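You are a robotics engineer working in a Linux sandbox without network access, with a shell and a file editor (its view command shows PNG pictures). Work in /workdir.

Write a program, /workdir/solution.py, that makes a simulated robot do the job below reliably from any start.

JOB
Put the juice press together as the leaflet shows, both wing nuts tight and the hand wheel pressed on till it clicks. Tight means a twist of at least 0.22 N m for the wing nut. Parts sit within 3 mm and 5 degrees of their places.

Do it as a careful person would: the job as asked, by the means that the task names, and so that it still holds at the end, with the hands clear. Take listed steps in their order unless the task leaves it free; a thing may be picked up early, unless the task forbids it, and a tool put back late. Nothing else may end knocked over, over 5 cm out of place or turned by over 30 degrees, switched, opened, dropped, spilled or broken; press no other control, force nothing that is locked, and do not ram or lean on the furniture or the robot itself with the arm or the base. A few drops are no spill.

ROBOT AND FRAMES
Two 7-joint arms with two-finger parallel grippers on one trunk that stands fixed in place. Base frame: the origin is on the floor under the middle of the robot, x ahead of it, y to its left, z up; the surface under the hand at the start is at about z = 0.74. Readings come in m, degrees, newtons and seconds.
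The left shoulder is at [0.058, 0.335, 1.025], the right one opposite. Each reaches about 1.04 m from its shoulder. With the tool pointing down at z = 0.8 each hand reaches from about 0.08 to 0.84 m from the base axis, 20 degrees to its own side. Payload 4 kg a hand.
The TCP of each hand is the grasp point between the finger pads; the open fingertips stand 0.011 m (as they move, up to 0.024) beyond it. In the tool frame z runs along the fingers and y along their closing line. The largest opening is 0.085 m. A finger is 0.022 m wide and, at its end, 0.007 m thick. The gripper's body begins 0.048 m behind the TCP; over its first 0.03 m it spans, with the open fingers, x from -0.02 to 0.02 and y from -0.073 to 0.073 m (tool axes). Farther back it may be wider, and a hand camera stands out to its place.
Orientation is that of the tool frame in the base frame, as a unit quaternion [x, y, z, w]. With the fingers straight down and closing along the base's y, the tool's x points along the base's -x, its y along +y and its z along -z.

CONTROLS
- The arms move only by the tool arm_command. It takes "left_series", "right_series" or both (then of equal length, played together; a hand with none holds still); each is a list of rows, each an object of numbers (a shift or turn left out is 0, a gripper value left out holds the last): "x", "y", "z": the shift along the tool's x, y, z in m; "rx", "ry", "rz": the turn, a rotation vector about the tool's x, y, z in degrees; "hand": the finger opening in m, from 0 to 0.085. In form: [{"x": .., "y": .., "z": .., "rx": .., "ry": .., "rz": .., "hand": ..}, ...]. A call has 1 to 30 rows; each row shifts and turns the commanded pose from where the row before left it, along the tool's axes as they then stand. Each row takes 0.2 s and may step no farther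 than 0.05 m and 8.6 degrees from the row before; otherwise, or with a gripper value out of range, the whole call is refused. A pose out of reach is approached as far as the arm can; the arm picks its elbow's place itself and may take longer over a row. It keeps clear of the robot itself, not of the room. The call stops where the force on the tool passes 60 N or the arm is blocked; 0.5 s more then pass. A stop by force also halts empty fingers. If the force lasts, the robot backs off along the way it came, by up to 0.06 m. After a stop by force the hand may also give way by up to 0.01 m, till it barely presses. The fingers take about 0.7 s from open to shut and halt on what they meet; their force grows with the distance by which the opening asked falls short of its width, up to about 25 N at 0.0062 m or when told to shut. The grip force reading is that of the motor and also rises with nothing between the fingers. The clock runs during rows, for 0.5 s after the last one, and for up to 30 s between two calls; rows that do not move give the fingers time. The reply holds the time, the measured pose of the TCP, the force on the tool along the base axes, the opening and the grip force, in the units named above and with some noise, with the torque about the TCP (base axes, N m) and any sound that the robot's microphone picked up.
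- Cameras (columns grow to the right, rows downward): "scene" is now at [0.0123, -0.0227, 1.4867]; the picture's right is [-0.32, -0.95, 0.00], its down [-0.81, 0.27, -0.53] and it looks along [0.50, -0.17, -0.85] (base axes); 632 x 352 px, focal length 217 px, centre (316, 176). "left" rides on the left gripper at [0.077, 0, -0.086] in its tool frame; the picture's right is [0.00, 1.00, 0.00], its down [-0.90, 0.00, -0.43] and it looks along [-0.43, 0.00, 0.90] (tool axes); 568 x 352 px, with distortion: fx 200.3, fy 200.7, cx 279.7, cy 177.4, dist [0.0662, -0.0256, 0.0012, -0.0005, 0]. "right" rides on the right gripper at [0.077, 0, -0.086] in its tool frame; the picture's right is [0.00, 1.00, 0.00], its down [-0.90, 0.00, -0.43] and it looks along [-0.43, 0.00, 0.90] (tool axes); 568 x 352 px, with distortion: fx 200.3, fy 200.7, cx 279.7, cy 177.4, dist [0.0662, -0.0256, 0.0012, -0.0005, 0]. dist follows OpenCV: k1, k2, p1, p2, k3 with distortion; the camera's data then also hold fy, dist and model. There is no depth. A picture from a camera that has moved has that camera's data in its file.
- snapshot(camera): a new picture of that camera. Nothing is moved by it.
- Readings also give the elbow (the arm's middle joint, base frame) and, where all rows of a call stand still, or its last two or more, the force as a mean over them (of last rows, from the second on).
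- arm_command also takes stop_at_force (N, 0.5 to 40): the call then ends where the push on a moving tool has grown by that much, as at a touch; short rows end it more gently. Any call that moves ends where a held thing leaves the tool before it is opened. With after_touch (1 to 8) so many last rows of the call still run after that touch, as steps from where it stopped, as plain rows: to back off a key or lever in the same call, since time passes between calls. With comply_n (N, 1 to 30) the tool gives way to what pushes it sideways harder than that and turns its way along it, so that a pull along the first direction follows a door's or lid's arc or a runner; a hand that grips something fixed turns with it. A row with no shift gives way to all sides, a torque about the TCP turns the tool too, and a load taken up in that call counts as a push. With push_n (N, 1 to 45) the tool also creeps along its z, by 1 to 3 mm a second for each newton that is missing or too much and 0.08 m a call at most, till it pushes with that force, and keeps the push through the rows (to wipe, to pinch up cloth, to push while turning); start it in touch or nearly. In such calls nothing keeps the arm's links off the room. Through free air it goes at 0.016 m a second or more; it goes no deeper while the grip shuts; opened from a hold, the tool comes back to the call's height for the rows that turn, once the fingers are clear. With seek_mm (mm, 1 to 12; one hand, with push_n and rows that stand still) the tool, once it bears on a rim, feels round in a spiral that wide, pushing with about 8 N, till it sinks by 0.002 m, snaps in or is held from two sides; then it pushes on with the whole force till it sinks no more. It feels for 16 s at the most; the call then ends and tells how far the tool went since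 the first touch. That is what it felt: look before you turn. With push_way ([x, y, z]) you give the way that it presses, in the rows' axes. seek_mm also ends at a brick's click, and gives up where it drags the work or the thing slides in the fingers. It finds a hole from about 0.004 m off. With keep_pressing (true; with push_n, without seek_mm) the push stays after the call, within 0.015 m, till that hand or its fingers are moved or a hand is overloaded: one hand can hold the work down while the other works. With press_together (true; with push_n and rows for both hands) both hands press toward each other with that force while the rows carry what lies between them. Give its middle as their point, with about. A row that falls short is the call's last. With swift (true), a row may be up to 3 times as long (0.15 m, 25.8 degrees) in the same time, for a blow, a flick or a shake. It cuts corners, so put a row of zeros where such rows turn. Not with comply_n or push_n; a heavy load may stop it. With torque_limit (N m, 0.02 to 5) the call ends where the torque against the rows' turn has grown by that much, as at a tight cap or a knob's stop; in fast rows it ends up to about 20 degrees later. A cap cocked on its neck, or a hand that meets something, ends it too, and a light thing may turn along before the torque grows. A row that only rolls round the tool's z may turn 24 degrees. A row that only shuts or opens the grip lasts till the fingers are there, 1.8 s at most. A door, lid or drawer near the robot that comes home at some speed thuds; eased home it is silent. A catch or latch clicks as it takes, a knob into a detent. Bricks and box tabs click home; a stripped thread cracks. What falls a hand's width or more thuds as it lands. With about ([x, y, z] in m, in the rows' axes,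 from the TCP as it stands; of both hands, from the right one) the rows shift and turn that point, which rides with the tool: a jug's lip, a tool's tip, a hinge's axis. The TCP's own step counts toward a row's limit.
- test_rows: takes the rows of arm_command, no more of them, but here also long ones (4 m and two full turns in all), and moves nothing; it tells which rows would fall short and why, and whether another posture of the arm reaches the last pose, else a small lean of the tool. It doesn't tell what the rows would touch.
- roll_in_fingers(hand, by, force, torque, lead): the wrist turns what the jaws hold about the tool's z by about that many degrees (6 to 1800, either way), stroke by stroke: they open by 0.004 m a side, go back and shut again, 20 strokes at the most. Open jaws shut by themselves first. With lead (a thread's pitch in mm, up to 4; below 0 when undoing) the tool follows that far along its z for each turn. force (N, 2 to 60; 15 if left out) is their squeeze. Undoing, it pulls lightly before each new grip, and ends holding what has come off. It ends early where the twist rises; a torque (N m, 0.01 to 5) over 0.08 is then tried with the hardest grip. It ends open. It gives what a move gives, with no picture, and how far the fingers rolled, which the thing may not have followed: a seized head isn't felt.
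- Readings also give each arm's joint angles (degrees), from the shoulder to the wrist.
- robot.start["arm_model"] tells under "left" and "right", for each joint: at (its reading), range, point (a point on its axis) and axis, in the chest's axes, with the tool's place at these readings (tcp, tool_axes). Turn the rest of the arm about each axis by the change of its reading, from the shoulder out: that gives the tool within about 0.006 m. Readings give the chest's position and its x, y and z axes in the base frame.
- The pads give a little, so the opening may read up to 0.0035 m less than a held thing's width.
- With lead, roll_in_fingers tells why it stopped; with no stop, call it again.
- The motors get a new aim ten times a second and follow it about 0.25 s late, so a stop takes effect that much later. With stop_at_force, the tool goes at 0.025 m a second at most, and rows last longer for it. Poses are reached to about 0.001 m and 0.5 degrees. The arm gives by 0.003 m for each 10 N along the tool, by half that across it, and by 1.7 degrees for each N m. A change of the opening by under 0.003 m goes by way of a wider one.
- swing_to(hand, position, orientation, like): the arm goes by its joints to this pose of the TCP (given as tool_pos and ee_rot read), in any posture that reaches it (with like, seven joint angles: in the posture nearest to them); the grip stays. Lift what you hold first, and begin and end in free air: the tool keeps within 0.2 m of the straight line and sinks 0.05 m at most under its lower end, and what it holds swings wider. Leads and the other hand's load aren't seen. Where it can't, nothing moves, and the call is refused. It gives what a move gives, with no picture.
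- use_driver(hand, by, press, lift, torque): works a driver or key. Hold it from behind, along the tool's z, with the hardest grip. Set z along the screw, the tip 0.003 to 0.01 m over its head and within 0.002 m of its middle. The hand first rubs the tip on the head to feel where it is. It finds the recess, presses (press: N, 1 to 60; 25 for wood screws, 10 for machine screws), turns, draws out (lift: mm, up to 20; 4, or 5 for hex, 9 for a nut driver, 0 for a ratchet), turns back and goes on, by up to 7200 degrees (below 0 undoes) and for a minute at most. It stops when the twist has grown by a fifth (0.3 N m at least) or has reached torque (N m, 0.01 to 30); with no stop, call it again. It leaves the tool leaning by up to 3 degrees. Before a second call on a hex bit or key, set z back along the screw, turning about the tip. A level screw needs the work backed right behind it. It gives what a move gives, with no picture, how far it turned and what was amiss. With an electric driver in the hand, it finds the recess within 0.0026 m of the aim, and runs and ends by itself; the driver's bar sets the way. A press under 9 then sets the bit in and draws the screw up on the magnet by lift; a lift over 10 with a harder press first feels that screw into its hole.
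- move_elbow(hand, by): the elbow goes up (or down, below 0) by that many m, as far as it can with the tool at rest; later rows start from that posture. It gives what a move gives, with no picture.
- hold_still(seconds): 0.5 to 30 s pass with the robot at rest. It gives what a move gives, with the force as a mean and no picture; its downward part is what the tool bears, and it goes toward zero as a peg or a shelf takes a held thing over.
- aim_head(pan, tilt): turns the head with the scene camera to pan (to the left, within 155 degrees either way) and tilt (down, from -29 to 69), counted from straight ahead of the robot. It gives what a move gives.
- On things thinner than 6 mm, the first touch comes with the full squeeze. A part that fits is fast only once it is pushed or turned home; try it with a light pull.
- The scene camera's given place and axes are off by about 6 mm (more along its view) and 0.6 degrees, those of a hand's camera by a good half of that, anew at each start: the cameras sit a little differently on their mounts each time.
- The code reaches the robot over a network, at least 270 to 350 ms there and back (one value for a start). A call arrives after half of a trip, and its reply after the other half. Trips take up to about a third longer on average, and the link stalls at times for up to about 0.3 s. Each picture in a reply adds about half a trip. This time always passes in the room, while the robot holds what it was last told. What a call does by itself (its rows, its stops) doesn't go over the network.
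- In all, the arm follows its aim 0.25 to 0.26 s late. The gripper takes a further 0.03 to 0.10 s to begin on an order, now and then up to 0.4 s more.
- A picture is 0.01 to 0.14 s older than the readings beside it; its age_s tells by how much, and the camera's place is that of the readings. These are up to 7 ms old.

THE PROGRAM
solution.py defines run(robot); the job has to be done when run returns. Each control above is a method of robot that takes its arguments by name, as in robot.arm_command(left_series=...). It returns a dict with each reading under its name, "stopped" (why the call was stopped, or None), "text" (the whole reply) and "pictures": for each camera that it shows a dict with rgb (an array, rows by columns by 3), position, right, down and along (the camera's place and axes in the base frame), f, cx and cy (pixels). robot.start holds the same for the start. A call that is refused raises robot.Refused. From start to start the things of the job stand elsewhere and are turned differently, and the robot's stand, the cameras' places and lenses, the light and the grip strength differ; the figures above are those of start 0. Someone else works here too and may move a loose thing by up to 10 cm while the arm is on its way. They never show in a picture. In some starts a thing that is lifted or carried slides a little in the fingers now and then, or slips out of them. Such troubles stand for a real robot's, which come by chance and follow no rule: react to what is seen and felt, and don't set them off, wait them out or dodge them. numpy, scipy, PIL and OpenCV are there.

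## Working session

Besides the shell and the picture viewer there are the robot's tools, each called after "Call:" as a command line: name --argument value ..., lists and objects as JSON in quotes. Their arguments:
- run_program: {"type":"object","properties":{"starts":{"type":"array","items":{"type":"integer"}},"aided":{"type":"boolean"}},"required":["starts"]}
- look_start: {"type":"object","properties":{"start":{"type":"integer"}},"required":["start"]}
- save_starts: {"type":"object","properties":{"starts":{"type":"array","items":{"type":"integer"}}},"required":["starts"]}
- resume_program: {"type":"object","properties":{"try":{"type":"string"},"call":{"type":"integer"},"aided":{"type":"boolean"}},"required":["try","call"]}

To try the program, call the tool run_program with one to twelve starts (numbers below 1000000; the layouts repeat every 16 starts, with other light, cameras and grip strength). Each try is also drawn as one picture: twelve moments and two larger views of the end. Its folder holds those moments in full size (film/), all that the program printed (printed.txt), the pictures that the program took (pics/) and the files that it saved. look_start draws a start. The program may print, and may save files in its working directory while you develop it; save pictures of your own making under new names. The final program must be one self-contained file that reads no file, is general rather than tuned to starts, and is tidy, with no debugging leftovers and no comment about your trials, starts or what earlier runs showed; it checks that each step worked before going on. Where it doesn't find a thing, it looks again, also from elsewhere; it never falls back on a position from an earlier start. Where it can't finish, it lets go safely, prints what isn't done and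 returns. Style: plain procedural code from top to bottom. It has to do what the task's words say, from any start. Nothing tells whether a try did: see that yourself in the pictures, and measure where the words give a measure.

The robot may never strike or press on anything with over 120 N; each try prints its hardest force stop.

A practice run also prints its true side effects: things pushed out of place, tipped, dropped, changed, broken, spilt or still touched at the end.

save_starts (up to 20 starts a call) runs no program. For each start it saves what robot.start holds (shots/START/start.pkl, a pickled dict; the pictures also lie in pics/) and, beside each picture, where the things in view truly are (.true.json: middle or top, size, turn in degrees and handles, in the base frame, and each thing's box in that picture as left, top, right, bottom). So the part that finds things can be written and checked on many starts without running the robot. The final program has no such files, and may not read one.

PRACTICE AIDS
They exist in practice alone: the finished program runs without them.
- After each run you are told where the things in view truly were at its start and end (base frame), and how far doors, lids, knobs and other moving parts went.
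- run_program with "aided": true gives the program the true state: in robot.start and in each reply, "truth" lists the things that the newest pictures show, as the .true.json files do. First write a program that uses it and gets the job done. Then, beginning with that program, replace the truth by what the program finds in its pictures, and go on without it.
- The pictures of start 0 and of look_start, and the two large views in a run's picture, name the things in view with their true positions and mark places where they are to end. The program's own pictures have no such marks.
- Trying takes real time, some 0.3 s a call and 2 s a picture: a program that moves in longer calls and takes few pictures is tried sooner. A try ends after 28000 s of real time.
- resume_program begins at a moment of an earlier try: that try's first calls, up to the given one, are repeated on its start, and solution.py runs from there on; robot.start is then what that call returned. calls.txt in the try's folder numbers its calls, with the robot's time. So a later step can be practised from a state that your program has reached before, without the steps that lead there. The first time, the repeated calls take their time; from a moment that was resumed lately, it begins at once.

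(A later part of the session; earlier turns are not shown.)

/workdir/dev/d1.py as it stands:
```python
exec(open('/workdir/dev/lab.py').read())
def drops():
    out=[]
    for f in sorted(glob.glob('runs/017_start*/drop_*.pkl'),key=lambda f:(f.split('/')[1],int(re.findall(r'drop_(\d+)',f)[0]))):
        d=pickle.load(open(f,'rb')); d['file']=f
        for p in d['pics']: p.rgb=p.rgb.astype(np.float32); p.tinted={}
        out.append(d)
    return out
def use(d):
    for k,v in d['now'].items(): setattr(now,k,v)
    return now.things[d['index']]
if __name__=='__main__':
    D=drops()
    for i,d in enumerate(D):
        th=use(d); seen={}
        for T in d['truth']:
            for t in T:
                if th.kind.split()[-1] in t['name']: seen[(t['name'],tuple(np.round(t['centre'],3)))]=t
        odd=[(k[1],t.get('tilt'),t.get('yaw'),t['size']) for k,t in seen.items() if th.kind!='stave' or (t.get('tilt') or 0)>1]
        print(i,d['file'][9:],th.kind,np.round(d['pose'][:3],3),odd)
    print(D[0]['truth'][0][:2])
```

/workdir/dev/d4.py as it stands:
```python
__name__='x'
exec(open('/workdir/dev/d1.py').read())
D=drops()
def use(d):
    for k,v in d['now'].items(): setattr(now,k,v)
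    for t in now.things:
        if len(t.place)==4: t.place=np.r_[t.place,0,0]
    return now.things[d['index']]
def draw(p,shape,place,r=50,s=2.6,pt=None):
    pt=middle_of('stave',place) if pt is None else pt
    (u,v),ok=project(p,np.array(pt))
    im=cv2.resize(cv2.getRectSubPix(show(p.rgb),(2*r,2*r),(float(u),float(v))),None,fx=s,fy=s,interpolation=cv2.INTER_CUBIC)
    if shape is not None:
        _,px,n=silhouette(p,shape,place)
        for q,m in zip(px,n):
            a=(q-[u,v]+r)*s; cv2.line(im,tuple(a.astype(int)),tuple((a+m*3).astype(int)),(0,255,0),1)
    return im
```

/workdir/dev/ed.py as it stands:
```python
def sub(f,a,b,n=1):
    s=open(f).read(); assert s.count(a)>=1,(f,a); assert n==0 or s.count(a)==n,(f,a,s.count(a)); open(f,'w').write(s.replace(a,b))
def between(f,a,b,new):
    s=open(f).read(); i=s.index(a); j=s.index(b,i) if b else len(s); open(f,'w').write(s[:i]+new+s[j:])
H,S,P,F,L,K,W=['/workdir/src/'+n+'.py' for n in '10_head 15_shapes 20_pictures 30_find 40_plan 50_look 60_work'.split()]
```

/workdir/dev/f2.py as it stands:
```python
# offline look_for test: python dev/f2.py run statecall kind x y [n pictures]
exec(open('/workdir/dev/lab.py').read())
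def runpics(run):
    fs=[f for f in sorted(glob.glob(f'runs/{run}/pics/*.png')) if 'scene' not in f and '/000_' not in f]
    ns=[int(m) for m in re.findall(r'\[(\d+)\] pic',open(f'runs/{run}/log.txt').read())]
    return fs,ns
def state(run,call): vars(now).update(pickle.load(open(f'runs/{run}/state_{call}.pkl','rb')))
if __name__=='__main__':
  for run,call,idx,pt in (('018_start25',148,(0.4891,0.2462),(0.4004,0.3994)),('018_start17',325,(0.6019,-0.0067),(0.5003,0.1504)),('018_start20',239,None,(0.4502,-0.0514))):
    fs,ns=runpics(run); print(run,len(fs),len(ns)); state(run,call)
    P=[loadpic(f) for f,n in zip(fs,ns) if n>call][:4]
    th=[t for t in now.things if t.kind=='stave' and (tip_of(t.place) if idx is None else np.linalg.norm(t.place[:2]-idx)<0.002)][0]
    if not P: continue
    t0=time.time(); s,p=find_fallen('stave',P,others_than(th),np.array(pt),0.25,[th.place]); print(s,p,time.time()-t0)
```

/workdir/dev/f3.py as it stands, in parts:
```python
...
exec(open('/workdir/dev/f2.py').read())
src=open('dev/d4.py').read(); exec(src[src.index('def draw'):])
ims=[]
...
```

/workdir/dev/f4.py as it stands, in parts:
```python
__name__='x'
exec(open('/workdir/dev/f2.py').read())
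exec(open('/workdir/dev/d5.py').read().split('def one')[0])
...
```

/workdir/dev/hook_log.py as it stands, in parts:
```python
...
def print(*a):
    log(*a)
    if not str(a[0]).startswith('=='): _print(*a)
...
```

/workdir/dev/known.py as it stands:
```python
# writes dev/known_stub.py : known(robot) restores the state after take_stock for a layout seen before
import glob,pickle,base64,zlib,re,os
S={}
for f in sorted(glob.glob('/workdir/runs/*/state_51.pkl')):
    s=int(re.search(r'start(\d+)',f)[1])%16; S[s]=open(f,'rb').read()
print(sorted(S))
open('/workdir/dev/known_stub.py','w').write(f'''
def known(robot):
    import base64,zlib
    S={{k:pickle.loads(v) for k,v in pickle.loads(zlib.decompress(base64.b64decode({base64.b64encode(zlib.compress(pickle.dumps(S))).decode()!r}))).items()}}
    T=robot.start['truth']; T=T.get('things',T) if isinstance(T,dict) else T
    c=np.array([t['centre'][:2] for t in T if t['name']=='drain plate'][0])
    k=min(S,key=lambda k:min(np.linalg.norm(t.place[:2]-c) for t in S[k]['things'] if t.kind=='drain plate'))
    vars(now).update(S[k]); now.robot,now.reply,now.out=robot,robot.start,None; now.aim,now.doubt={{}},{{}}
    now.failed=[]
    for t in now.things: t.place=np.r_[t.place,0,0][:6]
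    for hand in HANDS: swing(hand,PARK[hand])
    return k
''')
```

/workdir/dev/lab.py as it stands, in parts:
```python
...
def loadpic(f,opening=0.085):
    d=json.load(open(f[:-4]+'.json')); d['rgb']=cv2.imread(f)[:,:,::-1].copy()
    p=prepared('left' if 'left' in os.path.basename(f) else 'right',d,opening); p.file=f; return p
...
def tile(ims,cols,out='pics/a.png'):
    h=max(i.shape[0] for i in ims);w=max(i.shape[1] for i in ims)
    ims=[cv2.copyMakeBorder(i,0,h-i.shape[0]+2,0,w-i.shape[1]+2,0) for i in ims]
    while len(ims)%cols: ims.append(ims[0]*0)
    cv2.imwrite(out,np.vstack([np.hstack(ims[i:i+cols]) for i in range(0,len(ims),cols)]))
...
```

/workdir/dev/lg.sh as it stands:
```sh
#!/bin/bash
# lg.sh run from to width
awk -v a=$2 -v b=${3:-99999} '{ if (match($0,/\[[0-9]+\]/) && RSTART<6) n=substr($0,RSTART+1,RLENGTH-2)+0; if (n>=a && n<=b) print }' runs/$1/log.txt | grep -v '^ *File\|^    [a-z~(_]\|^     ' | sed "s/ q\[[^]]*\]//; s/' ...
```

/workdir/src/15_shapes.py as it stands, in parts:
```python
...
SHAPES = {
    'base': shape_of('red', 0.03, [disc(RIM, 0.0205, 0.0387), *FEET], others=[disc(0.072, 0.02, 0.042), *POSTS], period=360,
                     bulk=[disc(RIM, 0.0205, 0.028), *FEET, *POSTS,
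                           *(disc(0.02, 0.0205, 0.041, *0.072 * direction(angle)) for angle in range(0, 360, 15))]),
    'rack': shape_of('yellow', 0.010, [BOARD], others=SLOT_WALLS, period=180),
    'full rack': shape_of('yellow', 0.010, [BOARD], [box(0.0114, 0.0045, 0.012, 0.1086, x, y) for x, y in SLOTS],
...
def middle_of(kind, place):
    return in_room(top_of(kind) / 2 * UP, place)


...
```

Call:
run_program --starts '[0,13,2,5]' --aided true

```text
start 0: the program ran to its end; ended at 1032 s after 423 calls; force stops 4, the hardest at 86 N; side effects: none; picture: runs/019_start0/film.png
truly, at the start (base frame, m): drain plate middle [0.311, 0.102, 0.755], turned 132.0 degrees; juice strainer middle [0.473, 0.278, 0.757], turned 44.0 degrees; oak stave middle [0.464, 0.09, 0.802], turned -62.0 degrees; oak stave middle [0.482, 0.055, 0.802], turned -62.0 degrees; oak stave middle [0.501, 0.019, 0.802], turned -62.0 degrees; oak stave middle [0.52, -0.016, 0.802], turned -62.0 degrees; oak stave middle [0.539, -0.051, 0.802], turned -62.0 degrees; oak stave middle [0.558, -0.087, 0.802], turned -62.0 degrees; oak stave middle [0.525, 0.123, 0.802], turned -62.0 degrees; oak stave middle [0.544, 0.088, 0.802], turned -62.0 degrees; oak stave middle [0.563, 0.052, 0.802], turned -62.0 degrees; oak stave middle [0.582, 0.017, 0.802], turned -62.0 degrees; oak stave middle [0.601, -0.018, 0.802], turned -62.0 degrees; oak stave middle [0.619, -0.054, 0.802], turned -62.0 degrees; basket hoop middle [0.311, -0.398, 0.749], turned 9.0 degrees; press head middle [0.536, -0.463, 0.798], turned 61.0 degrees
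truly, at the end (base frame, m): drain plate middle [0.296, -0.045, 0.755], turned -161.0 degrees; juice strainer middle [0.473, 0.278, 0.757], turned 44.0 degrees; oak stave middle [0.464, 0.09, 0.802], turned -62.0 degrees; oak stave middle [0.482, 0.055, 0.802], turned -62.0 degrees; oak stave middle [0.501, 0.019, 0.802], turned -62.0 degrees; oak stave middle [0.52, -0.016, 0.802], turned -62.0 degrees; oak stave middle [0.539, -0.051, 0.802], turned -62.0 degrees; oak stave middle [0.558, -0.087, 0.802], turned -62.0 degrees; oak stave middle [0.525, 0.123, 0.802], turned -62.0 degrees; oak stave middle [0.544, 0.088, 0.802], turned -62.0 degrees; oak stave middle [0.563, 0.052, 0.802], turned -62.0 degrees; oak stave middle [0.582, 0.017, 0.802], turned -62.0 degrees; oak stave middle [0.601, -0.018, 0.802], turned -62.0 degrees; oak stave middle [0.619, -0.054, 0.802], turned -62.0 degrees; basket hoop middle [0.311, -0.398, 0.749], turned 9.0 degrees; press head middle [0.536, -0.463, 0.798], turned 61.0 degrees
look_for drain plate [4] t22 [0.2873 0.223  0.755 ]
look_for drain plate [59] t154 [ 0.4545 -0.1351  0.76  ]
look_for drain plate [123] t324 [ 0.3001 -0.0479  0.7761]
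look_for drain plate [141] t363 [ 0.3008 -0.0003  0.7655]
look_for drain plate [187] t468 [ 0.2997 -0.001   0.7642]
look_for drain plate [238] t583 [ 0.2976 -0.0052  0.755 ]
look_for drain plate [284] t684 [ 0.2999 -0.0008  0.7641]
look_for drain plate [326] t785 [ 0.3077 -0.0113  0.7675]
look_for drain plate [388] t943 [ 0.2987 -0.0498  0.7517]
TROUBLE the drain plate could not be brought to its place

start 13: the program ran to its end; ended at 851 s after 308 calls; force stops 0; side effects: none; picture: runs/019_start13/film.png
truly, at the start (base frame, m): drain plate middle [0.436, 0.092, 0.755], turned -106.0 degrees; juice strainer middle [0.371, -0.078, 0.757], turned -150.0 degrees; oak stave middle [0.555, 0.145, 0.802], turned -90.0 degrees; oak stave middle [0.555, 0.105, 0.802], turned -90.0 degrees; oak stave middle [0.555, 0.065, 0.802], turned -90.0 degrees; oak stave middle [0.555, 0.025, 0.802], turned -90.0 degrees; oak stave middle [0.555, -0.015, 0.802], turned -90.0 degrees; oak stave middle [0.555, -0.055, 0.802], turned -90.0 degrees; oak stave middle [0.625, 0.145, 0.802], turned -90.0 degrees; oak stave middle [0.625, 0.105, 0.802], turned -90.0 degrees; oak stave middle [0.625, 0.065, 0.802], turned -90.0 degrees; oak stave middle [0.625, 0.025, 0.802], turned -90.0 degrees; oak stave middle [0.625, -0.015, 0.802], turned -90.0 degrees; oak stave middle [0.625, -0.055, 0.802], turned -90.0 degrees; basket hoop middle [0.525, -0.491, 0.749], turned 148.0 degrees; press head middle [0.713, -0.675, 0.798], turned 97.0 degrees
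truly, at the end (base frame, m): drain plate middle [0.569, -0.259, 0.783], turned -29.0 degrees; juice strainer middle [0.371, -0.078, 0.757], turned -150.0 degrees; oak stave middle [0.516, -0.291, 0.818], turned -60.0 degrees; oak stave middle [0.601, -0.313, 0.818], turned -150.0 degrees; oak stave middle [0.554, 0.066, 0.802], turned -91.0 degrees; oak stave middle [0.57, -0.197, 0.818], turned 0.0 degrees; oak stave middle [0.57, -0.321, 0.818], turned -180.0 degrees; oak stave middle [0.554, -0.048, 0.803], turned -90.0 degrees; oak stave middle [0.624, -0.228, 0.818], turned -60.0 degrees; oak stave middle [0.563, -0.08, 0.787], turned 177.0 degrees; oak stave middle [0.632, -0.26, 0.818], turned -90.0 degrees; oak stave middle [0.624, -0.29, 0.818], turned -120.0 degrees; oak stave middle [0.539, -0.313, 0.818], turned -30.0 degrees; oak stave middle [0.508, -0.259, 0.818], turned -90.0 degrees; basket hoop middle [0.525, -0.491, 0.749], turned 148.0 degrees; press head middle [0.713, -0.675, 0.798], turned 97.0 degrees
look_for stave [23] t64 [ 0.577  -0.3202  0.76  ]
look_for stave [42] t125 [ 0.4495 -0.1502  0.7898]
look_for stave [95] t252 [ 0.5448 -0.2932  0.76  ]
look_for stave [122] t329 [ 0.7497 -0.2495  0.7909]
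look_for stave [161] t429 [ 0.5292 -0.1502  0.76  ]
look_for stave [181] t488 [ 0.4502 -0.149   0.791 ]
look_for stave [218] t578 [ 0.5486 -0.1316  0.76  ]
                                         ~~~~^^^^^^^^
  File "solution.py", line 1318, in fit_part
    bring(loose_parts(kind), target, finish).fitted = True
    ~~~~~^^^^^^^^^^^^^^^^^^^^^^^^^^^^^^^^^^^
  File "solution.py", line 1284, in bring
    way = plan(loose, target)
  File "solution.py", line 1393, in g
    r=f(*a,**k); log('   #',name,show(r,*a)); return r
  File "solution.py", line 879, in plan
    if tip_of(things[0].place):
              ~~~~~~^^^
IndexError: list index out of range

start 2: the program ran to its end; ended at 1702 s after 533 calls; force stops 0; side effects: press strainer on the floor; picture: runs/019_start2/film.png
truly, at the start (base frame, m): drain plate middle [0.288, 0.223, 0.755], turned 94.0 degrees; juice strainer middle [0.504, -0.023, 0.757], turned -111.0 degrees; oak stave middle [0.468, 0.274, 0.802], turned -95.0 degrees; oak stave middle [0.465, 0.234, 0.802], turned -95.0 degrees; oak stave middle [0.462, 0.194, 0.802], turned -95.0 degrees; oak stave middle [0.459, 0.154, 0.802], turned -95.0 degrees; oak stave middle [0.456, 0.114, 0.802], turned -95.0 degrees; oak stave middle [0.452, 0.074, 0.802], turned -95.0 degrees; oak stave middle [0.538, 0.268, 0.802], turned -95.0 degrees; oak stave middle [0.535, 0.228, 0.802], turned -95.0 degrees; oak stave middle [0.532, 0.188, 0.802], turned -95.0 degrees; oak stave middle [0.528, 0.148, 0.802], turned -95.0 degrees; oak stave middle [0.525, 0.109, 0.802], turned -95.0 degrees; oak stave middle [0.522, 0.069, 0.802], turned -95.0 degrees; basket hoop middle [0.324, -0.293, 0.749], turned -95.0 degrees; press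 head middle [0.501, -0.41, 0.798], turned -105.0 degrees
truly, at the end (base frame, m): drain plate middle [0.47, -0.156, 0.783], turned 36.0 degrees; oak stave middle [0.468, 0.274, 0.802], turned -95.0 degrees; oak stave middle [0.465, 0.234, 0.802], turned -95.0 degrees; oak stave middle [0.462, 0.194, 0.802], turned -95.0 degrees; oak stave middle [0.459, 0.154, 0.802], turned -95.0 degrees; oak stave middle [0.456, 0.114, 0.802], turned -95.0 degrees; oak stave middle [0.452, 0.074, 0.802], turned -95.0 degrees; oak stave middle [0.538, 0.268, 0.802], turned -95.0 degrees; oak stave middle [0.535, 0.228, 0.802], turned -95.0 degrees; oak stave middle [0.532, 0.188, 0.802], turned -95.0 degrees; oak stave middle [0.529, 0.148, 0.802], turned -95.0 degrees; oak stave middle [0.525, 0.109, 0.802], turned -95.0 degrees; oak stave middle [0.522, 0.069, 0.802], turned -95.0 degrees; basket hoop middle [0.324, -0.293, 0.749], turned -95.0 degrees; press head middle [0.472, -0.111, 0.806], turned 27.0 degrees; wing nut middle [0.47, -0.048, 0.945], turned 126.0 degrees
look_for drain plate [12] t38 [ 0.4173 -0.0504  0.76  ]
look_for strainer [58] t156 [ 0.3923 -0.1391  0.76  ]
TROUBLE the strainer is not to be seen
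look_for press head [109] t305 [ 0.4684 -0.1599  0.76  ]
TROUBLE the press head is not to be seen
look_for wing nut [166] t461 [ 0.4579 -0.2965  0.76  ]
look_for wing nut [207] t566 [ 0.365  -0.0238  0.76  ]
look_for wing nut [250] t682 [ 0.4265 -0.0095  0.76  ]
look_for hand wheel [286] t768 [ 0.4369 -0.2773  0.76  ]
look_for hand wheel [316] t876 [ 0.4492 -0.4005  0.7602]
look_for hand wheel [344] t986 [ 0.3485 -0.0502  0.7539]
look_for hand wheel [374] t1100 [ 0.351  -0.0483  0.7546]
look_for hand wheel [404] t1214 [ 0.3496 -0.0507  0.7541]
look_for hand wheel [435] t1330 [ 0.3493 -0.0486  0.7534]
look_for hand wheel [463] t1444 [ 0.3499 -0.0509  0.7556]
look_for hand wheel [493] t1554 [ 0.35   -0.0498  0.7537]
look_for hand wheel [524] t1664 [ 0.3493 -0.0509  0.7532]
TROUBLE the hand wheel could not be brought to its place

start 5: the program ran to its end; ended at 1060 s after 363 calls; force stops 0; side effects: press strainer on the floor; press nut on the floor; picture: runs/019_start5/film.png
truly, at the start (base frame, m): drain plate middle [0.514, 0.016, 0.755], turned -146.0 degrees; juice strainer middle [0.408, -0.151, 0.757], turned 47.0 degrees; oak stave middle [0.654, 0.087, 0.802], turned -96.0 degrees; oak stave middle [0.65, 0.047, 0.802], turned -96.0 degrees; oak stave middle [0.645, 0.008, 0.802], turned -96.0 degrees; oak stave middle [0.641, -0.032, 0.802], turned -96.0 degrees; oak stave middle [0.636, -0.072, 0.802], turned -96.0 degrees; oak stave middle [0.632, -0.112, 0.802], turned -96.0 degrees; oak stave middle [0.724, 0.079, 0.802], turned -96.0 degrees; oak stave middle [0.719, 0.04, 0.802], turned -96.0 degrees; oak stave middle [0.715, 0.0, 0.802], turned -96.0 degrees; oak stave middle [0.71, -0.04, 0.802], turned -96.0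 degrees; oak stave middle [0.706, -0.08, 0.802], turned -96.0 degrees; oak stave middle [0.701, -0.119, 0.802], turned -96.0 degrees; basket hoop middle [0.418, -0.484, 0.749], turned 102.0 degrees; press head middle [0.62, -0.561, 0.798], turned -70.0 degrees
truly, at the end (base frame, m): drain plate middle [0.57, -0.257, 0.783], turned -166.0 degrees; oak stave middle [0.654, 0.087, 0.802], turned -96.0 degrees; oak stave middle [0.65, 0.047, 0.802], turned -96.0 degrees; oak stave middle [0.645, 0.008, 0.802], turned -96.0 degrees; oak stave middle [0.641, -0.032, 0.802], turned -96.0 degrees; oak stave middle [0.636, -0.072, 0.802], turned -96.0 degrees; oak stave middle [0.632, -0.112, 0.802], turned -96.0 degrees; oak stave middle [0.724, 0.079, 0.802], turned -96.0 degrees; oak stave middle [0.719, 0.04, 0.802], turned -96.0 degrees; oak stave middle [0.715, 0.0, 0.802], turned -96.0 degrees; oak stave middle [0.71, -0.04, 0.802], turned -96.0 degrees; oak stave middle [0.706, -0.08, 0.802], turned -96.0 degrees; oak stave middle [0.701, -0.119, 0.802], turned -96.0 degrees; basket hoop middle [0.418, -0.484, 0.749], turned 102.0 degrees; press head middle [0.571, -0.261, 0.898], turned 90.0 degrees; wing nut middle [0.57, -0.148, 0.945], turned -77.0 degrees
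look_for drain plate [12] t36 [ 0.5716 -0.2584  0.76  ]
look_for strainer [40] t92 [ 0.4647 -0.2594  0.76  ]
TROUBLE no hand can get at the strainer
look_for press head [102] t264 [ 0.5727 -0.2598  0.76  ]
look_for wing nut [146] t365 [ 0.4928 -0.301   0.76  ]
TROUBLE the wing nut is not to be seen
look_for wing nut [190] t497 [ 0.4467 -0.1381  0.76  ]
look_for wing nut [210] t554 [ 0.5002 -0.0493  0.7536]
look_for wing nut [228] t598 [ 0.5    -0.0497  0.7538]
look_for hand wheel [264] t685 [ 0.5041 -0.4706  0.76  ]
look_for hand wheel [283] t760 [ 0.4759 -0.5633  0.753 ]
look_for hand wheel [293] t795 [ 0.4758 -0.5635  0.753 ]
look_for hand wheel [303] t832 [ 0.4757 -0.5635  0.753 ]
look_for hand wheel [313] t869 [ 0.4756 -0.5633  0.753 ]
look_for hand wheel [323] t908 [ 0.4757 -0.5634  0.753 ]
look_for hand wheel [333] t945 [ 0.4757 -0.5633  0.753 ]
look_for hand wheel [343] t984 [ 0.4757 -0.5633  0.753 ]
look_for hand wheel [353] t1022 [ 0.4757 -0.5634  0.753 ]
TROUBLE the hand wheel could not be brought to its place
```

```bash
cd /workdir; dev/lg.sh 019_start13 218 308 200 | grep -v ' pic \|view>\|go>\|lower>centre' | head -70; grep 'dropped' runs/019_start{13,2,5}/log.txt | cut -c6-120
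```

```text
 [218] t577.9 travel>set_finge r 548.1 -131.4 1056.4 y152.4 l-15.9 s0.0 F[-0.1,0.3,0.4] w0.1 
 # dropped at row 17 of 32 [ 0.56 -0.0973 1.0165 169.6527 -16.0391]
look_for stave [218] t578 [ 0.5486 -0.1316 0.76 ]
 # find_fallen ('stave', 0.39, array([ 0.5542, 0.0655, 88.8284, 0.752 , 0. , 0. ]), array([0.5542, 0.0655, 0.802 ]))
 # find_fallen ('stave', 0.64, array([ 0.624 , -0.0535, 91.4512, 0.752 , 0. , 0. ]), array([ 0.624 , -0.0535, 0.802 ]))
 # find_fallen ('stave', 0.45, array([ 0.6242, -0.0536, 87.8568, 0.752 , 0. , 0. ]), array([ 0.6242, -0.0536, 0.802 ]))
 # find_fallen ('stave', 0.47, array([ 0.5537, 0.0659, 90.2129, 0.752 , 0. , 0. ]), array([0.5537, 0.0659, 0.802 ]))
 # find_fallen ('stave', 0.63, array([ 0.624 , -0.0534, 91.3464, 0.752 , 0. , 0. ]), array([ 0.624 , -0.0534, 0.802 ]))
 # find_fallen ('stave', 0.46, array([ 0.6241, -0.0539, 88.8326, 0.752 , 0. , 0. ]), array([ 0.6241, -0.0539, 0.802 ]))
 # found [ 0.6241 -0.0539 88.8326 0.752 0. 0. ]
 # plan stave right cost 0.47 span 0.01 from [ 0.6241 -0.0539 88.8326 0.752 0. 0. ] to [ 0.5081 -0.259 270.0213 0.768 0. 0. ] pick [ 0.6241 -0.0539 0.8515 268.8326 0. ] put [ 0.5081 -0.259 0.8675 270.
 [286] t807.4 pick_up>reach_dow r 623.5 -54.3 882.8 y269.0 l-0.2 s-0.0 F[0.0,-0.6,0.3] w22.4 {sf: 5} 
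 [287] t809.5 g>lower r 623.1 -53.1 851.2 y269.0 l-0.1 s-0.1 F[0.3,-0.6,0.4] w22.4 {sf: 4} 
 # lower gap -0.3 off [-0.6 0.6]
 [288] t810.7 pick_up>set_finge r 623.4 -53.0 851.5 y269.0 l-0.2 s-0.0 F[0.7,0.2,0.5] w9.8 
 [289] t811.9 move_part>pick_up r 623.1 -52.9 872.8 y269.0 l-0.2 s-0.0 F[0.4,-0.3,-0.3] w9.8 
 [292] t822.0 g>lower r 507.6 -257.6 867.6 y270.0 l0.1 s0.2 F[0.1,0.4,0.4] w9.8 {sf: 10} row 1: TOUCH 
 # lower gap 0.1 off [0.4 0. ]
 [294] t824.3 move_part>let_go r 507.4 -257.3 903.4 y270.0 l0.1 s0.2 F[0.0,0.8,-0.8] w21.9 
== [294] t824 stave [ 0.054 0.031 120. ]
 # plan stave right cost 2.96 span 0.01 from [ 0.6249 0.1462 89.9899 0.752 0. 0. ] to [ 0.6237 -0.2279 120.0213 0.768 0. 0. ] pick [ 0.6249 0.142 0.8536 269.9899 -16. ] put [ 0.6258 -0.2315 0.8696 300
 [296] t829.5 pick_up>reach_dow r 625.5 142.1 884.5 y269.9 l-15.8 s-0.1 F[-0.1,0.3,0.8] w21.9 {sf: 5} 
 [298] t832.7 g>lower r 623.6 141.6 852.9 y269.9 l-15.8 s-0.1 F[-0.1,0.4,-0.7] w21.5 {sf: 4} 
 # lower gap -0.7 off [-0.8 -0.6]
 [299] t834.1 pick_up>set_finge r 623.6 141.6 853.4 y269.8 l-16.3 s0.1 F[1.0,1.0,0.7] w10.1 
 [300] t835.1 move_part>pick_up r 623.3 141.1 873.1 y269.9 l-16.3 s-0.2 F[-1.4,-0.1,0.3] w10.1 
 [306] t848.8 g>lower r 625.6 -231.0 871.4 y299.8 l-16.0 s0.0 F[-0.5,-0.7,-0.6] w10.1 {sf: 10} row 1: TOUCH 
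 # lower gap 2.0 off [0.3 0.3]
 [308] t851.1 move_part>let_go r 624.5 -231.1 907.4 y299.8 l-16.0 s0.0 F[-0.3,0.2,-0.3] w21.9 
== [308] t851 stave [ -0.054 0.031 240. ]
IndexError: list index out of range

019_start13/log.txt:   # dropped at row 12 of 17 [  0.5538  -0.2356   0.9879 199.2818  23.9836]
019_start13/log.txt:   # dropped at row 16 of 22 [  0.5605  -0.2379   0.9855 179.9754   0.0001]
019_start13/log.txt:   # dropped at row 14 of 26 [  0.5338  -0.0915   0.9638 188.3087  -7.9022]
019_start13/log.txt:   # dropped at row 17 of 32 [  0.56    -0.0973   1.0165 169.6527 -16.0391]
019_start2/log.txt:   # dropped at row 11 of 23 [  0.3878   0.0131   0.9569 230.1247   0.0099]
019_start2/log.txt:   # dropped at row 7 of 14 [  0.4401  -0.092    1.0026 167.7288  16.1584]
019_start2/log.txt:   # dropped at row 13 of 17 [  0.4732  -0.1849   1.0459 268.5143   0.0161]
019_start2/log.txt:   # dropped at row 24 of 32 [  0.4449  -0.3221   0.9774 294.6755   0.0225]
019_start2/log.txt:   # dropped at row 6 of 14 [  0.3878  -0.0199   0.8938 273.0015   7.9446]
019_start2/log.txt:   # dropped at row 12 of 21 [  0.4194  -0.3365   0.9233 190.4091  -0.0505]
019_start5/log.txt:   # dropped at row 14 of 17 [  0.5711  -0.2601   0.914  195.028    0.    ]
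019_start5/log.txt:   # dropped at row 3 of 9 [  0.4228  -0.1789   0.9095 202.4374   0.0222]
019_start5/log.txt:   # dropped at row 24 of 29 [  0.5755  -0.2877   1.0459 255.4985   0.    ]
019_start5/log.txt:   # dropped at row 9 of 24 [  0.4677  -0.2775   0.8889 236.3492  -0.1381]
019_start5/log.txt:   # dropped at row 8 of 16 [  0.4503  -0.2108   0.8946 129.1588 -31.9826]
019_start5/log.txt:   # dropped at row 7 of 21 [  0.4808  -0.5499   0.8926 160.6184  -0.0751]
```

View /workdir/runs/019_start13/film.png

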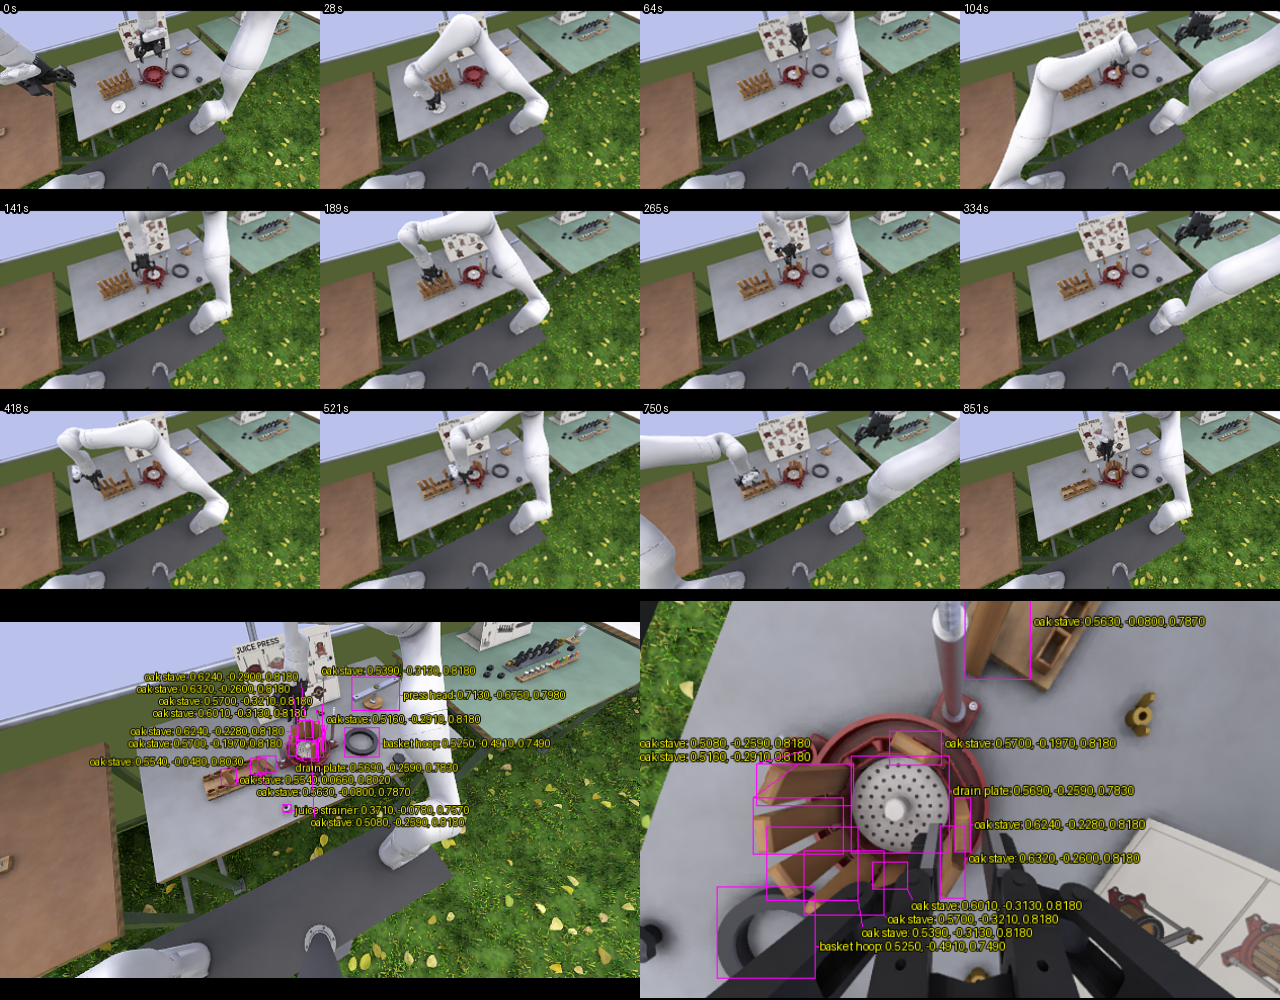

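```bash
cd /workdir; python - <<'E'
exec(open('/workdir/dev/ed.py').read())
sub('/workdir/dev/known.py',"    s=int(","    if 'calibrate' not in open(f.replace('state_51.pkl','log.txt')).read(): print('skip',f); continue\n    s=int(")
E
python dev/known.py;  dev/lg.sh 019_start5 40 92 200 | grep -v ' pic \|view>\|go>\|lower>centre' ; echo ....; dev/lg.sh 019_start5 264 296 200 | grep -v ' pic \|view>\|lower>centre'; dev/lg.sh 019_start5 146 235 200 | grep '#'
```

```text
skip /workdir/runs/016_start45/state_51.pkl
skip /workdir/runs/017_start0/state_51.pkl
[0, 1, 2, 4, 5, 9, 10, 11, 13]
 [40] t92.2 travel>set_finge r 465.2 -259.3 910.2 y180.0 l-0.0 s-0.3 F[0.3,0.7,0.0] w0.0 ['heard: thud, thud, thud']
 # dropped at row 3 of 9 [ 0.4228 -0.1789 0.9095 202.4374 0.0222]
look_for strainer [40] t92 [ 0.4647 -0.2594 0.76 ]
 # find_fallen ('strainer', 0.35, array([ 0.491 , -0.3503, 13.6125, 0.7507, 0. , 76. ]), array([ 0.507 , -0.3464, 0.7548]))
 # find_fallen ('strainer', 0.4, array([ 0.5049, -0.341 , 332.7583, 0.7507, 0. , 76. ]), array([ 0.5195, -0.3486, 0.7548]))
 # find_fallen ('strainer', 0.37, array([ 0.5957, -0.159 , -35.4128, 0.74 , 0. , 0. ]), array([ 0.5957, -0.159 , 0.757 ]))
 # find_fallen ('strainer', 0.33, array([ 0.8169, -0.2635, 129.944 , 0.7968, 6.7805, 67.7006]), array([ 0.808 , -0.2505, 0.8032]))
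 # find_fallen ('strainer', 0.28, array([ 0.6046, -0.3741, 57.9634, 0.7507, 0. , 76. ]), array([ 0.6133, -0.3601, 0.7548]))
 # found [ 0.5049 -0.341 332.7583 0.7507 0. 76. ]
 # plan None
TROUBLE no hand can get at the strainer
....
 [264] t684.9 travel>set_finge r 504.6 -470.5 895.6 y170.4 l-0.3 s0.3 F[-0.3,0.6,0.0] w0.2 
 # dropped at row 7 of 21 [ 0.4808 -0.5499 0.8926 160.6184 -0.0751]
look_for hand wheel [264] t685 [ 0.5041 -0.4706 0.76 ]
 [265] t690.1 go>travel r 466.3 -490.2 909.5 y27.8 l18.1 s0.0 F[0.1,0.9,-0.8] w85.3 
 [267] t694.5 go>travel r 524.3 -507.2 910.6 y118.0 l17.9 s-0.0 F[-0.3,-0.4,-0.4] w85.3 
 [269] t699.0 go>travel r 541.4 -449.7 942.3 y208.4 l18.1 s-0.1 F[-0.1,0.2,0.7] w85.3 
 [271] t703.0 go>travel r 484.4 -433.9 941.0 y298.1 l18.0 s-0.2 F[0.5,-0.9,0.8] w85.3 
 # find_fallen ('hand wheel', 0.78, array([ 0.4758, -0.5632, -9.1546, 0.74 , 0. , 0. ]), array([ 0.4758, -0.5632, 0.753 ]))
 [273] t725.1 go>travel r 444.6 -542.2 916.6 y82.9 l18.0 s0.1 F[0.7,0.3,-0.1] w85.3 
 [274] t727.9 go>travel r 430.9 -575.3 910.6 y16.5 l18.3 s0.0 F[0.2,0.6,0.7] w85.3 
 [276] t732.0 go>travel r 488.7 -607.3 909.4 y106.5 l18.0 s-0.1 F[-0.1,0.2,-0.3] w85.3 
 [278] t736.1 go>travel r 521.1 -549.5 909.9 y196.5 l18.1 s0.0 F[1.0,-0.2,-0.1] w85.3 
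 [280] t740.2 go>travel r 463.1 -518.4 910.0 y286.3 l18.3 s-0.2 F[-0.2,-0.2,-0.9] w85.3 
 # find_fallen ('hand wheel', 0.73, array([ 0.4759, -0.5633, 50.8279, 0.74 , 0. , 0. ]), array([ 0.4759, -0.5633, 0.753 ]))
 # found [ 0.4759 -0.5633 50.8279 0.74 0. 0. ]
 # plan hand wheel right cost 0.09 span 0.0516 from [ 0.4759 -0.5633 50.8279 0.74 0. 0. ] to [ 0.5711 -0.2601 0.028 0.945 0. 0. ] pick [ 0.4759 -0.5633 0.7696 110.8279 0. ] put [ 0.5711 -0.2601 0.9746
 [282] t759.7 go>travel r 476.6 -563.6 828.9 y110.7 l0.1 s0.1 F[0.6,-0.2,0.3] w85.3 
 # find ('hand wheel', 0.36, array([ 0.4753, -0.5637, 51.325 , 0.74 , 0. , 0. ]))
look_for hand wheel [283] t760 [ 0.4759 -0.5633 0.753 ]
 [284] t764.3 go>travel r 432.0 -575.5 909.8 y16.3 l18.0 s-0.0 F[-0.5,-1.1,-0.4] w85.3 
 [286] t768.9 go>travel r 488.8 -608.3 910.6 y106.4 l17.9 s0.1 F[1.0,0.0,-0.6] w85.3 
 [288] t772.9 go>travel r 520.6 -550.2 910.6 y196.3 l18.0 s-0.2 F[-0.1,0.4,0.6] w85.3 
 [290] t777.4 go>travel r 464.0 -518.5 909.6 y286.5 l18.3 s-0.0 F[0.3,0.7,0.8] w85.3 
 # find_fallen ('hand wheel', 0.74, array([ 0.4758, -0.5635, 50.8294, 0.74 , 0. , 0. ]), array([ 0.4758, -0.5635, 0.753 ]))
 # found [ 0.4758 -0.5635 50.8294 0.74 0. 0. ]
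 # plan hand wheel right cost 0.08 span 0.0516 from [ 0.4758 -0.5635 50.8294 0.74 0. 0. ] to [ 0.5711 -0.2601 0.028 0.945 0. 0. ] pick [ 0.4758 -0.5635 0.7696 110.8294 0. ] put [ 0.5711 -0.2601 0.9746
 [292] t795.4 go>travel r 476.8 -563.0 830.4 y110.7 l0.0 s0.2 F[-0.2,0.1,-0.7] w85.3 
 # find ('hand wheel', 0.36, array([ 0.4751, -0.5637, 51.6235, 0.74 , 0. , 0. ]))
look_for hand wheel [293] t795 [ 0.4758 -0.5635 0.753 ]
 [294] t799.9 go>travel r 431.7 -577.2 909.7 y16.4 l18.1 s-0.3 F[0.3,0.3,0.2] w85.3 
 [296] t804.0 go>travel r 488.9 -607.7 910.2 y106.2 l17.9 s-0.1 F[0.5,-0.4,-0.2] w85.3 
 # dropped at row 9 of 24 [ 0.4677 -0.2775 0.8889 236.3492 -0.1381]
 # find_fallen ('wing nut', 0.02, array([ 0.6179, -0.2461, 281.5392, 0.7905, -15.7126, 33.2616]), array([ 0.6213, -0.2506, 0.7982]))
 # find_fallen ('wing nut', 0.16, array([ 0.7182, 0.0756, 106.1262, 0.8495, -4.0074, 32.2147]), array([0.7162, 0.0803, 0.8575]))
 # find_fallen ('wing nut', 0.14, array([ 0.7471, 0.0243, 53.7189, 0.7555, 5.1249, 47.9366]), array([0.7519, 0.0295, 0.7619]))
 # plan wing nut left cost 6.32 span 0.004 from [ 0.4929 -0.3581 174.1912 0.74 0. 0. ] to [ 0.45 -0.15 174.1912 0.74 0. 0. ] pick [ 0.4574 -0.3545 0.7715 174.1912 -32. ] put [ 0.4443 -0.1147 0.7715 99
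 # find ('wing nut', 0.83, array([ 0.4943, -0.3582, -5.9334, 0.74 , 0. , 0. ]))
 # lower gap 1.2 off [0.8 0.2]
 # dropped at row 8 of 16 [ 0.4503 -0.2108 0.8946 129.1588 -31.9826]
 # find_fallen ('wing nut', 0.71, array([ 0.436 , -0.1051, 86.4592, 0.7607, 181.8496, -11.3025]), array([ 0.4357, -0.105 , 0.7512]))
 # found [ 0.436 -0.1051 86.4592 0.7607 181.8496 -11.3025]
 # plan wing nut right cost 41.49 span 0.04 from [ 0.436 -0.1051 86.4592 0.7607 181.8496 -11.3025] to None pick [ 0.4289 -0.1038 0.7662 349.3487 30. ] put -60
 # lower gap -0.7 off [0.3 1.2]
 # lower gap -2.1 off [0.2 0.7]
 # find_fallen ('wing nut', 0.65, array([ 0.4942, -0.0443, 53.5977, 0.7486, 86.6653, -23.4238]), array([ 0.5001, -0.0517, 0.7486]))
 # found [ 0.4942 -0.0443 53.5977 0.7486 86.6653 -23.4238]
 # plan wing nut right cost 24.82 span 0.04 from [ 0.4942 -0.0443 53.5977 0.7486 86.6653 -23.4238] to None pick [ 0.5029 -0.0552 0.765 308.5341 0. ] put 45
 # lower gap 0.0 off [-1.6 -0. ]
 # lower gap 0.9 off [-0. 0.3]
```

```bash
cd /workdir; dev/lg.sh 019_start2 100 375 200 | grep '# \(find\|found\|plan\)' | sed 's/array//g' | cut -c1-150; cat > dev/f6.py <<'E'
__name__='x'
exec(open('/workdir/dev/f2.py').read())
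src=open('dev/d4.py').read(); exec(src[src.index('def draw'):])
ims=[]
for run,call,kind,pl,n,r in (('019_start5',272,'hand wheel',(0.4759,-0.5633,50.8,0.74,0,0),5,25),('019_start2',109,'press head',(0.472,-0.111,27,0.75,0,0),5,110),('019_start2',344,'hand wheel',(0.3485,-0.0502,0,0.74,0,0),5,25)):
    fs,ns=runpics(run); state(run,{272:264}.get(call,call))
    P=[loadpic(f) for f,k in zip(fs,ns) if k>call][:n]; p=np.array(pl); sh=SHAPES[kind]
    ims+=[draw(q,sh if kind!='press head' else None,p,r=r,s=120/r,pt=middle_of(kind,p)) for q in P]
tile(ims,5)
E
python dev/f6.py
```

```text
 # plan press head right cost 0.36 span 0.026 from [ 0.5011 -0.4092 74.8551 0.74 0. 0. ] to [ 0.47 -0.1599 90.0107 0.84 0. 0. ] pick [ 0.5011 -0.4092 
 # find ('press head', 0.69, ([ 0.5015, -0.4102, 74.8242, 0.74 , 0. , 0. ]))
 # find_fallen ('press head', 0.36, ([ 0.4869, 0.0778, 60.1132, 0.752 , 0. , 0. ]), ([0.4869, 0.0778, 0.81 ]))
 # find_fallen ('press head', 0.27, ([ 0.4886, 0.0892, 105.8842, 0.752 , 0. , 0. ]), ([0.4886, 0.0892, 0.81 ]))
 # find_fallen ('press head', 0.31, ([ 0.5226, 0.2287, 85.8809, 0.77 , 0. , 0. ]), ([0.5226, 0.2287, 0.828 ]))
 # find_fallen ('press head', 0.23, ([ 0.5069, 0.2501, 103.368 , 0.752 , 0. , 0. ]), ([0.5069, 0.2501, 0.81 ]))
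 # plan wing nut right cost 0.47 span 0.0185 from [ 0.3528 -0.5075 133.1995 0.74 0. 0. ] to [ 0.47 -0.2719 0.0107 0.932 0. 0. ] pick [ 0.3528 -0.5075 
 # find ('wing nut', 0.76, ([ 0.3524, -0.5081, 133.144 , 0.74 , 0. , 0. ]))
 # find_fallen ('wing nut', 0.77, ([ 0.4387, -0.3226, 114.4742, 0.74 , 0. , 0. ]), ([ 0.4387, -0.3226, 0.7495]))
 # found [ 0.4387 -0.3226 114.4742 0.74 0. 0. ]
 # plan wing nut right cost 1.83 span 0.0185 from [ 0.4387 -0.3226 114.4742 0.74 0. 0. ] to [ 0.47 -0.2719 0.0107 0.932 0. 0. ] pick [ 0.4387 -0.3226 
 # find ('wing nut', 0.64, ([ 0.4379, -0.3213, 114.9183, 0.74 , 0. , 0. ]))
 # plan wing nut right cost 0.81 span 0.004 from [ 0.4271 -0.0367 115.4549 0.74 0. 0. ] to [ 0.35 -0.05 115.4549 0.74 0. 0. ] pick [ 0.4159 -0.0132 0.
 # find ('wing nut', 0.61, ([ 0.428 , -0.0385, 115.5535, 0.74 , 0. , 0. ]))
 # find_fallen ('wing nut', 0.81, ([ 0.3891, 0.0692, 88.9019, 0.74 , 0. , 0. ]), ([0.3891, 0.0692, 0.7495]))
 # find_fallen ('wing nut', 0.73, ([ 0.389 , 0.0701, 88.6336, 0.74 , 0. , 0. ]), ([0.389 , 0.0701, 0.7495]))
 # found [ 0.389 0.0701 88.6336 0.74 0. 0. ]
 # plan wing nut right cost 0.41 span 0.004 from [ 0.389 0.0701 88.6336 0.74 0. 0. ] to [ 0.35 0.05 88.6336 0.74 0. 0. ] pick [ 0.3883 0.044 0.7707 26
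 # find ('wing nut', 0.81, ([ 0.3892, 0.0691, 88.0941, 0.74 , 0. , 0. ]))
 # plan wing nut right cost 0.41 span 0.0185 from [ 0.35 0.05 223.5573 0.74 0. 0. ] to [ 0.47 -0.0479 0.0107 0.932 0. 0. ] pick [ 0.35 0.05 0.7658 223
 # find ('wing nut', 0.78, ([ 0.351 , 0.0501, 43.6041, 0.74 , 0. , 0. ]))
 # find_fallen ('wing nut', 0.81, ([ 0.4068, 0.0061, 101.2451, 0.74 , 0. , 0. ]), ([0.4068, 0.0061, 0.7495]))
 # found [ 0.4068 0.0061 101.2451 0.74 0. 0. ]
 # plan wing nut right cost 0.51 span 0.0185 from [ 0.4068 0.0061 101.2451 0.74 0. 0. ] to [ 0.47 -0.0479 0.0107 0.932 0. 0. ] pick [ 0.4068 0.0061 0.
 # find ('wing nut', 0.74, ([ 0.4072, 0.0059, 101.2903, 0.74 , 0. , 0. ]))
 # plan hand wheel right cost 0.01 span 0.0516 from [ 0.3349 -0.6292 93.0295 0.74 0. 0. ] to [ 0.47 -0.1599 0.0107 0.945 0. 0. ] pick [ 0.3349 -0.6292
 # find ('hand wheel', 0.7, ([ 0.3343, -0.6305, 37.8885, 0.74 , 0. , 0. ]))
 # find_fallen ('hand wheel', 0.74, ([ 0.432 , -0.3395, 29.6023, 0.7519, 0. , 52. ]), ([ 0.4409, -0.3344, 0.7599]))
 # find_fallen ('hand wheel', 0.79, ([ 0.4325, -0.3396, 27.9745, 0.7519, 0. , 52. ]), ([ 0.4416, -0.3348, 0.7599]))
 # found [ 0.4325 -0.3396 27.9745 0.7519 0. 52. ]
 # plan hand wheel right cost 12.09 span 0.0503 from [ 0.4325 -0.3396 27.9745 0.7519 0. 52. ] to None pick [ 0.4437 -0.3337 0.7756 27.9745 15. ] put 4
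 # find_fallen ('hand wheel', 0.91, ([ 0.4654, -0.4042, 54.4072, 0.74 , 0. , 0. ]), ([ 0.4654, -0.4042, 0.753 ]))
 # found [ 0.4654 -0.4042 54.4072 0.74 0. 0. ]
 # plan hand wheel right cost 0.00 span 0.0516 from [ 0.4654 -0.4042 54.4072 0.74 0. 0. ] to [ 0.47 -0.1599 0.0107 0.945 0. 0. ] pick [ 0.4654 -0.4042
 # find ('hand wheel', 0.67, ([ 0.4654, -0.4047, 54.7935, 0.74 , 0. , 0. ]))
 # find_fallen ('hand wheel', 0.82, ([ 0.3496, -0.0499, 29.0564, 0.74 , 0. , 0. ]), ([ 0.3496, -0.0499, 0.753 ]))
 # found [ 0.3496 -0.0499 29.0564 0.74 0. 0. ]
 # plan hand wheel right cost 0.02 span 0.0516 from [ 0.3496 -0.0499 29.0564 0.74 0. 0. ] to [ 0.47 -0.1599 0.0107 0.945 0. 0. ] pick [ 0.3496 -0.0499
 # find ('hand wheel', 0.71, ([ 0.3498, -0.0499, 28.3848, 0.74 , 0. , 0. ]))
```

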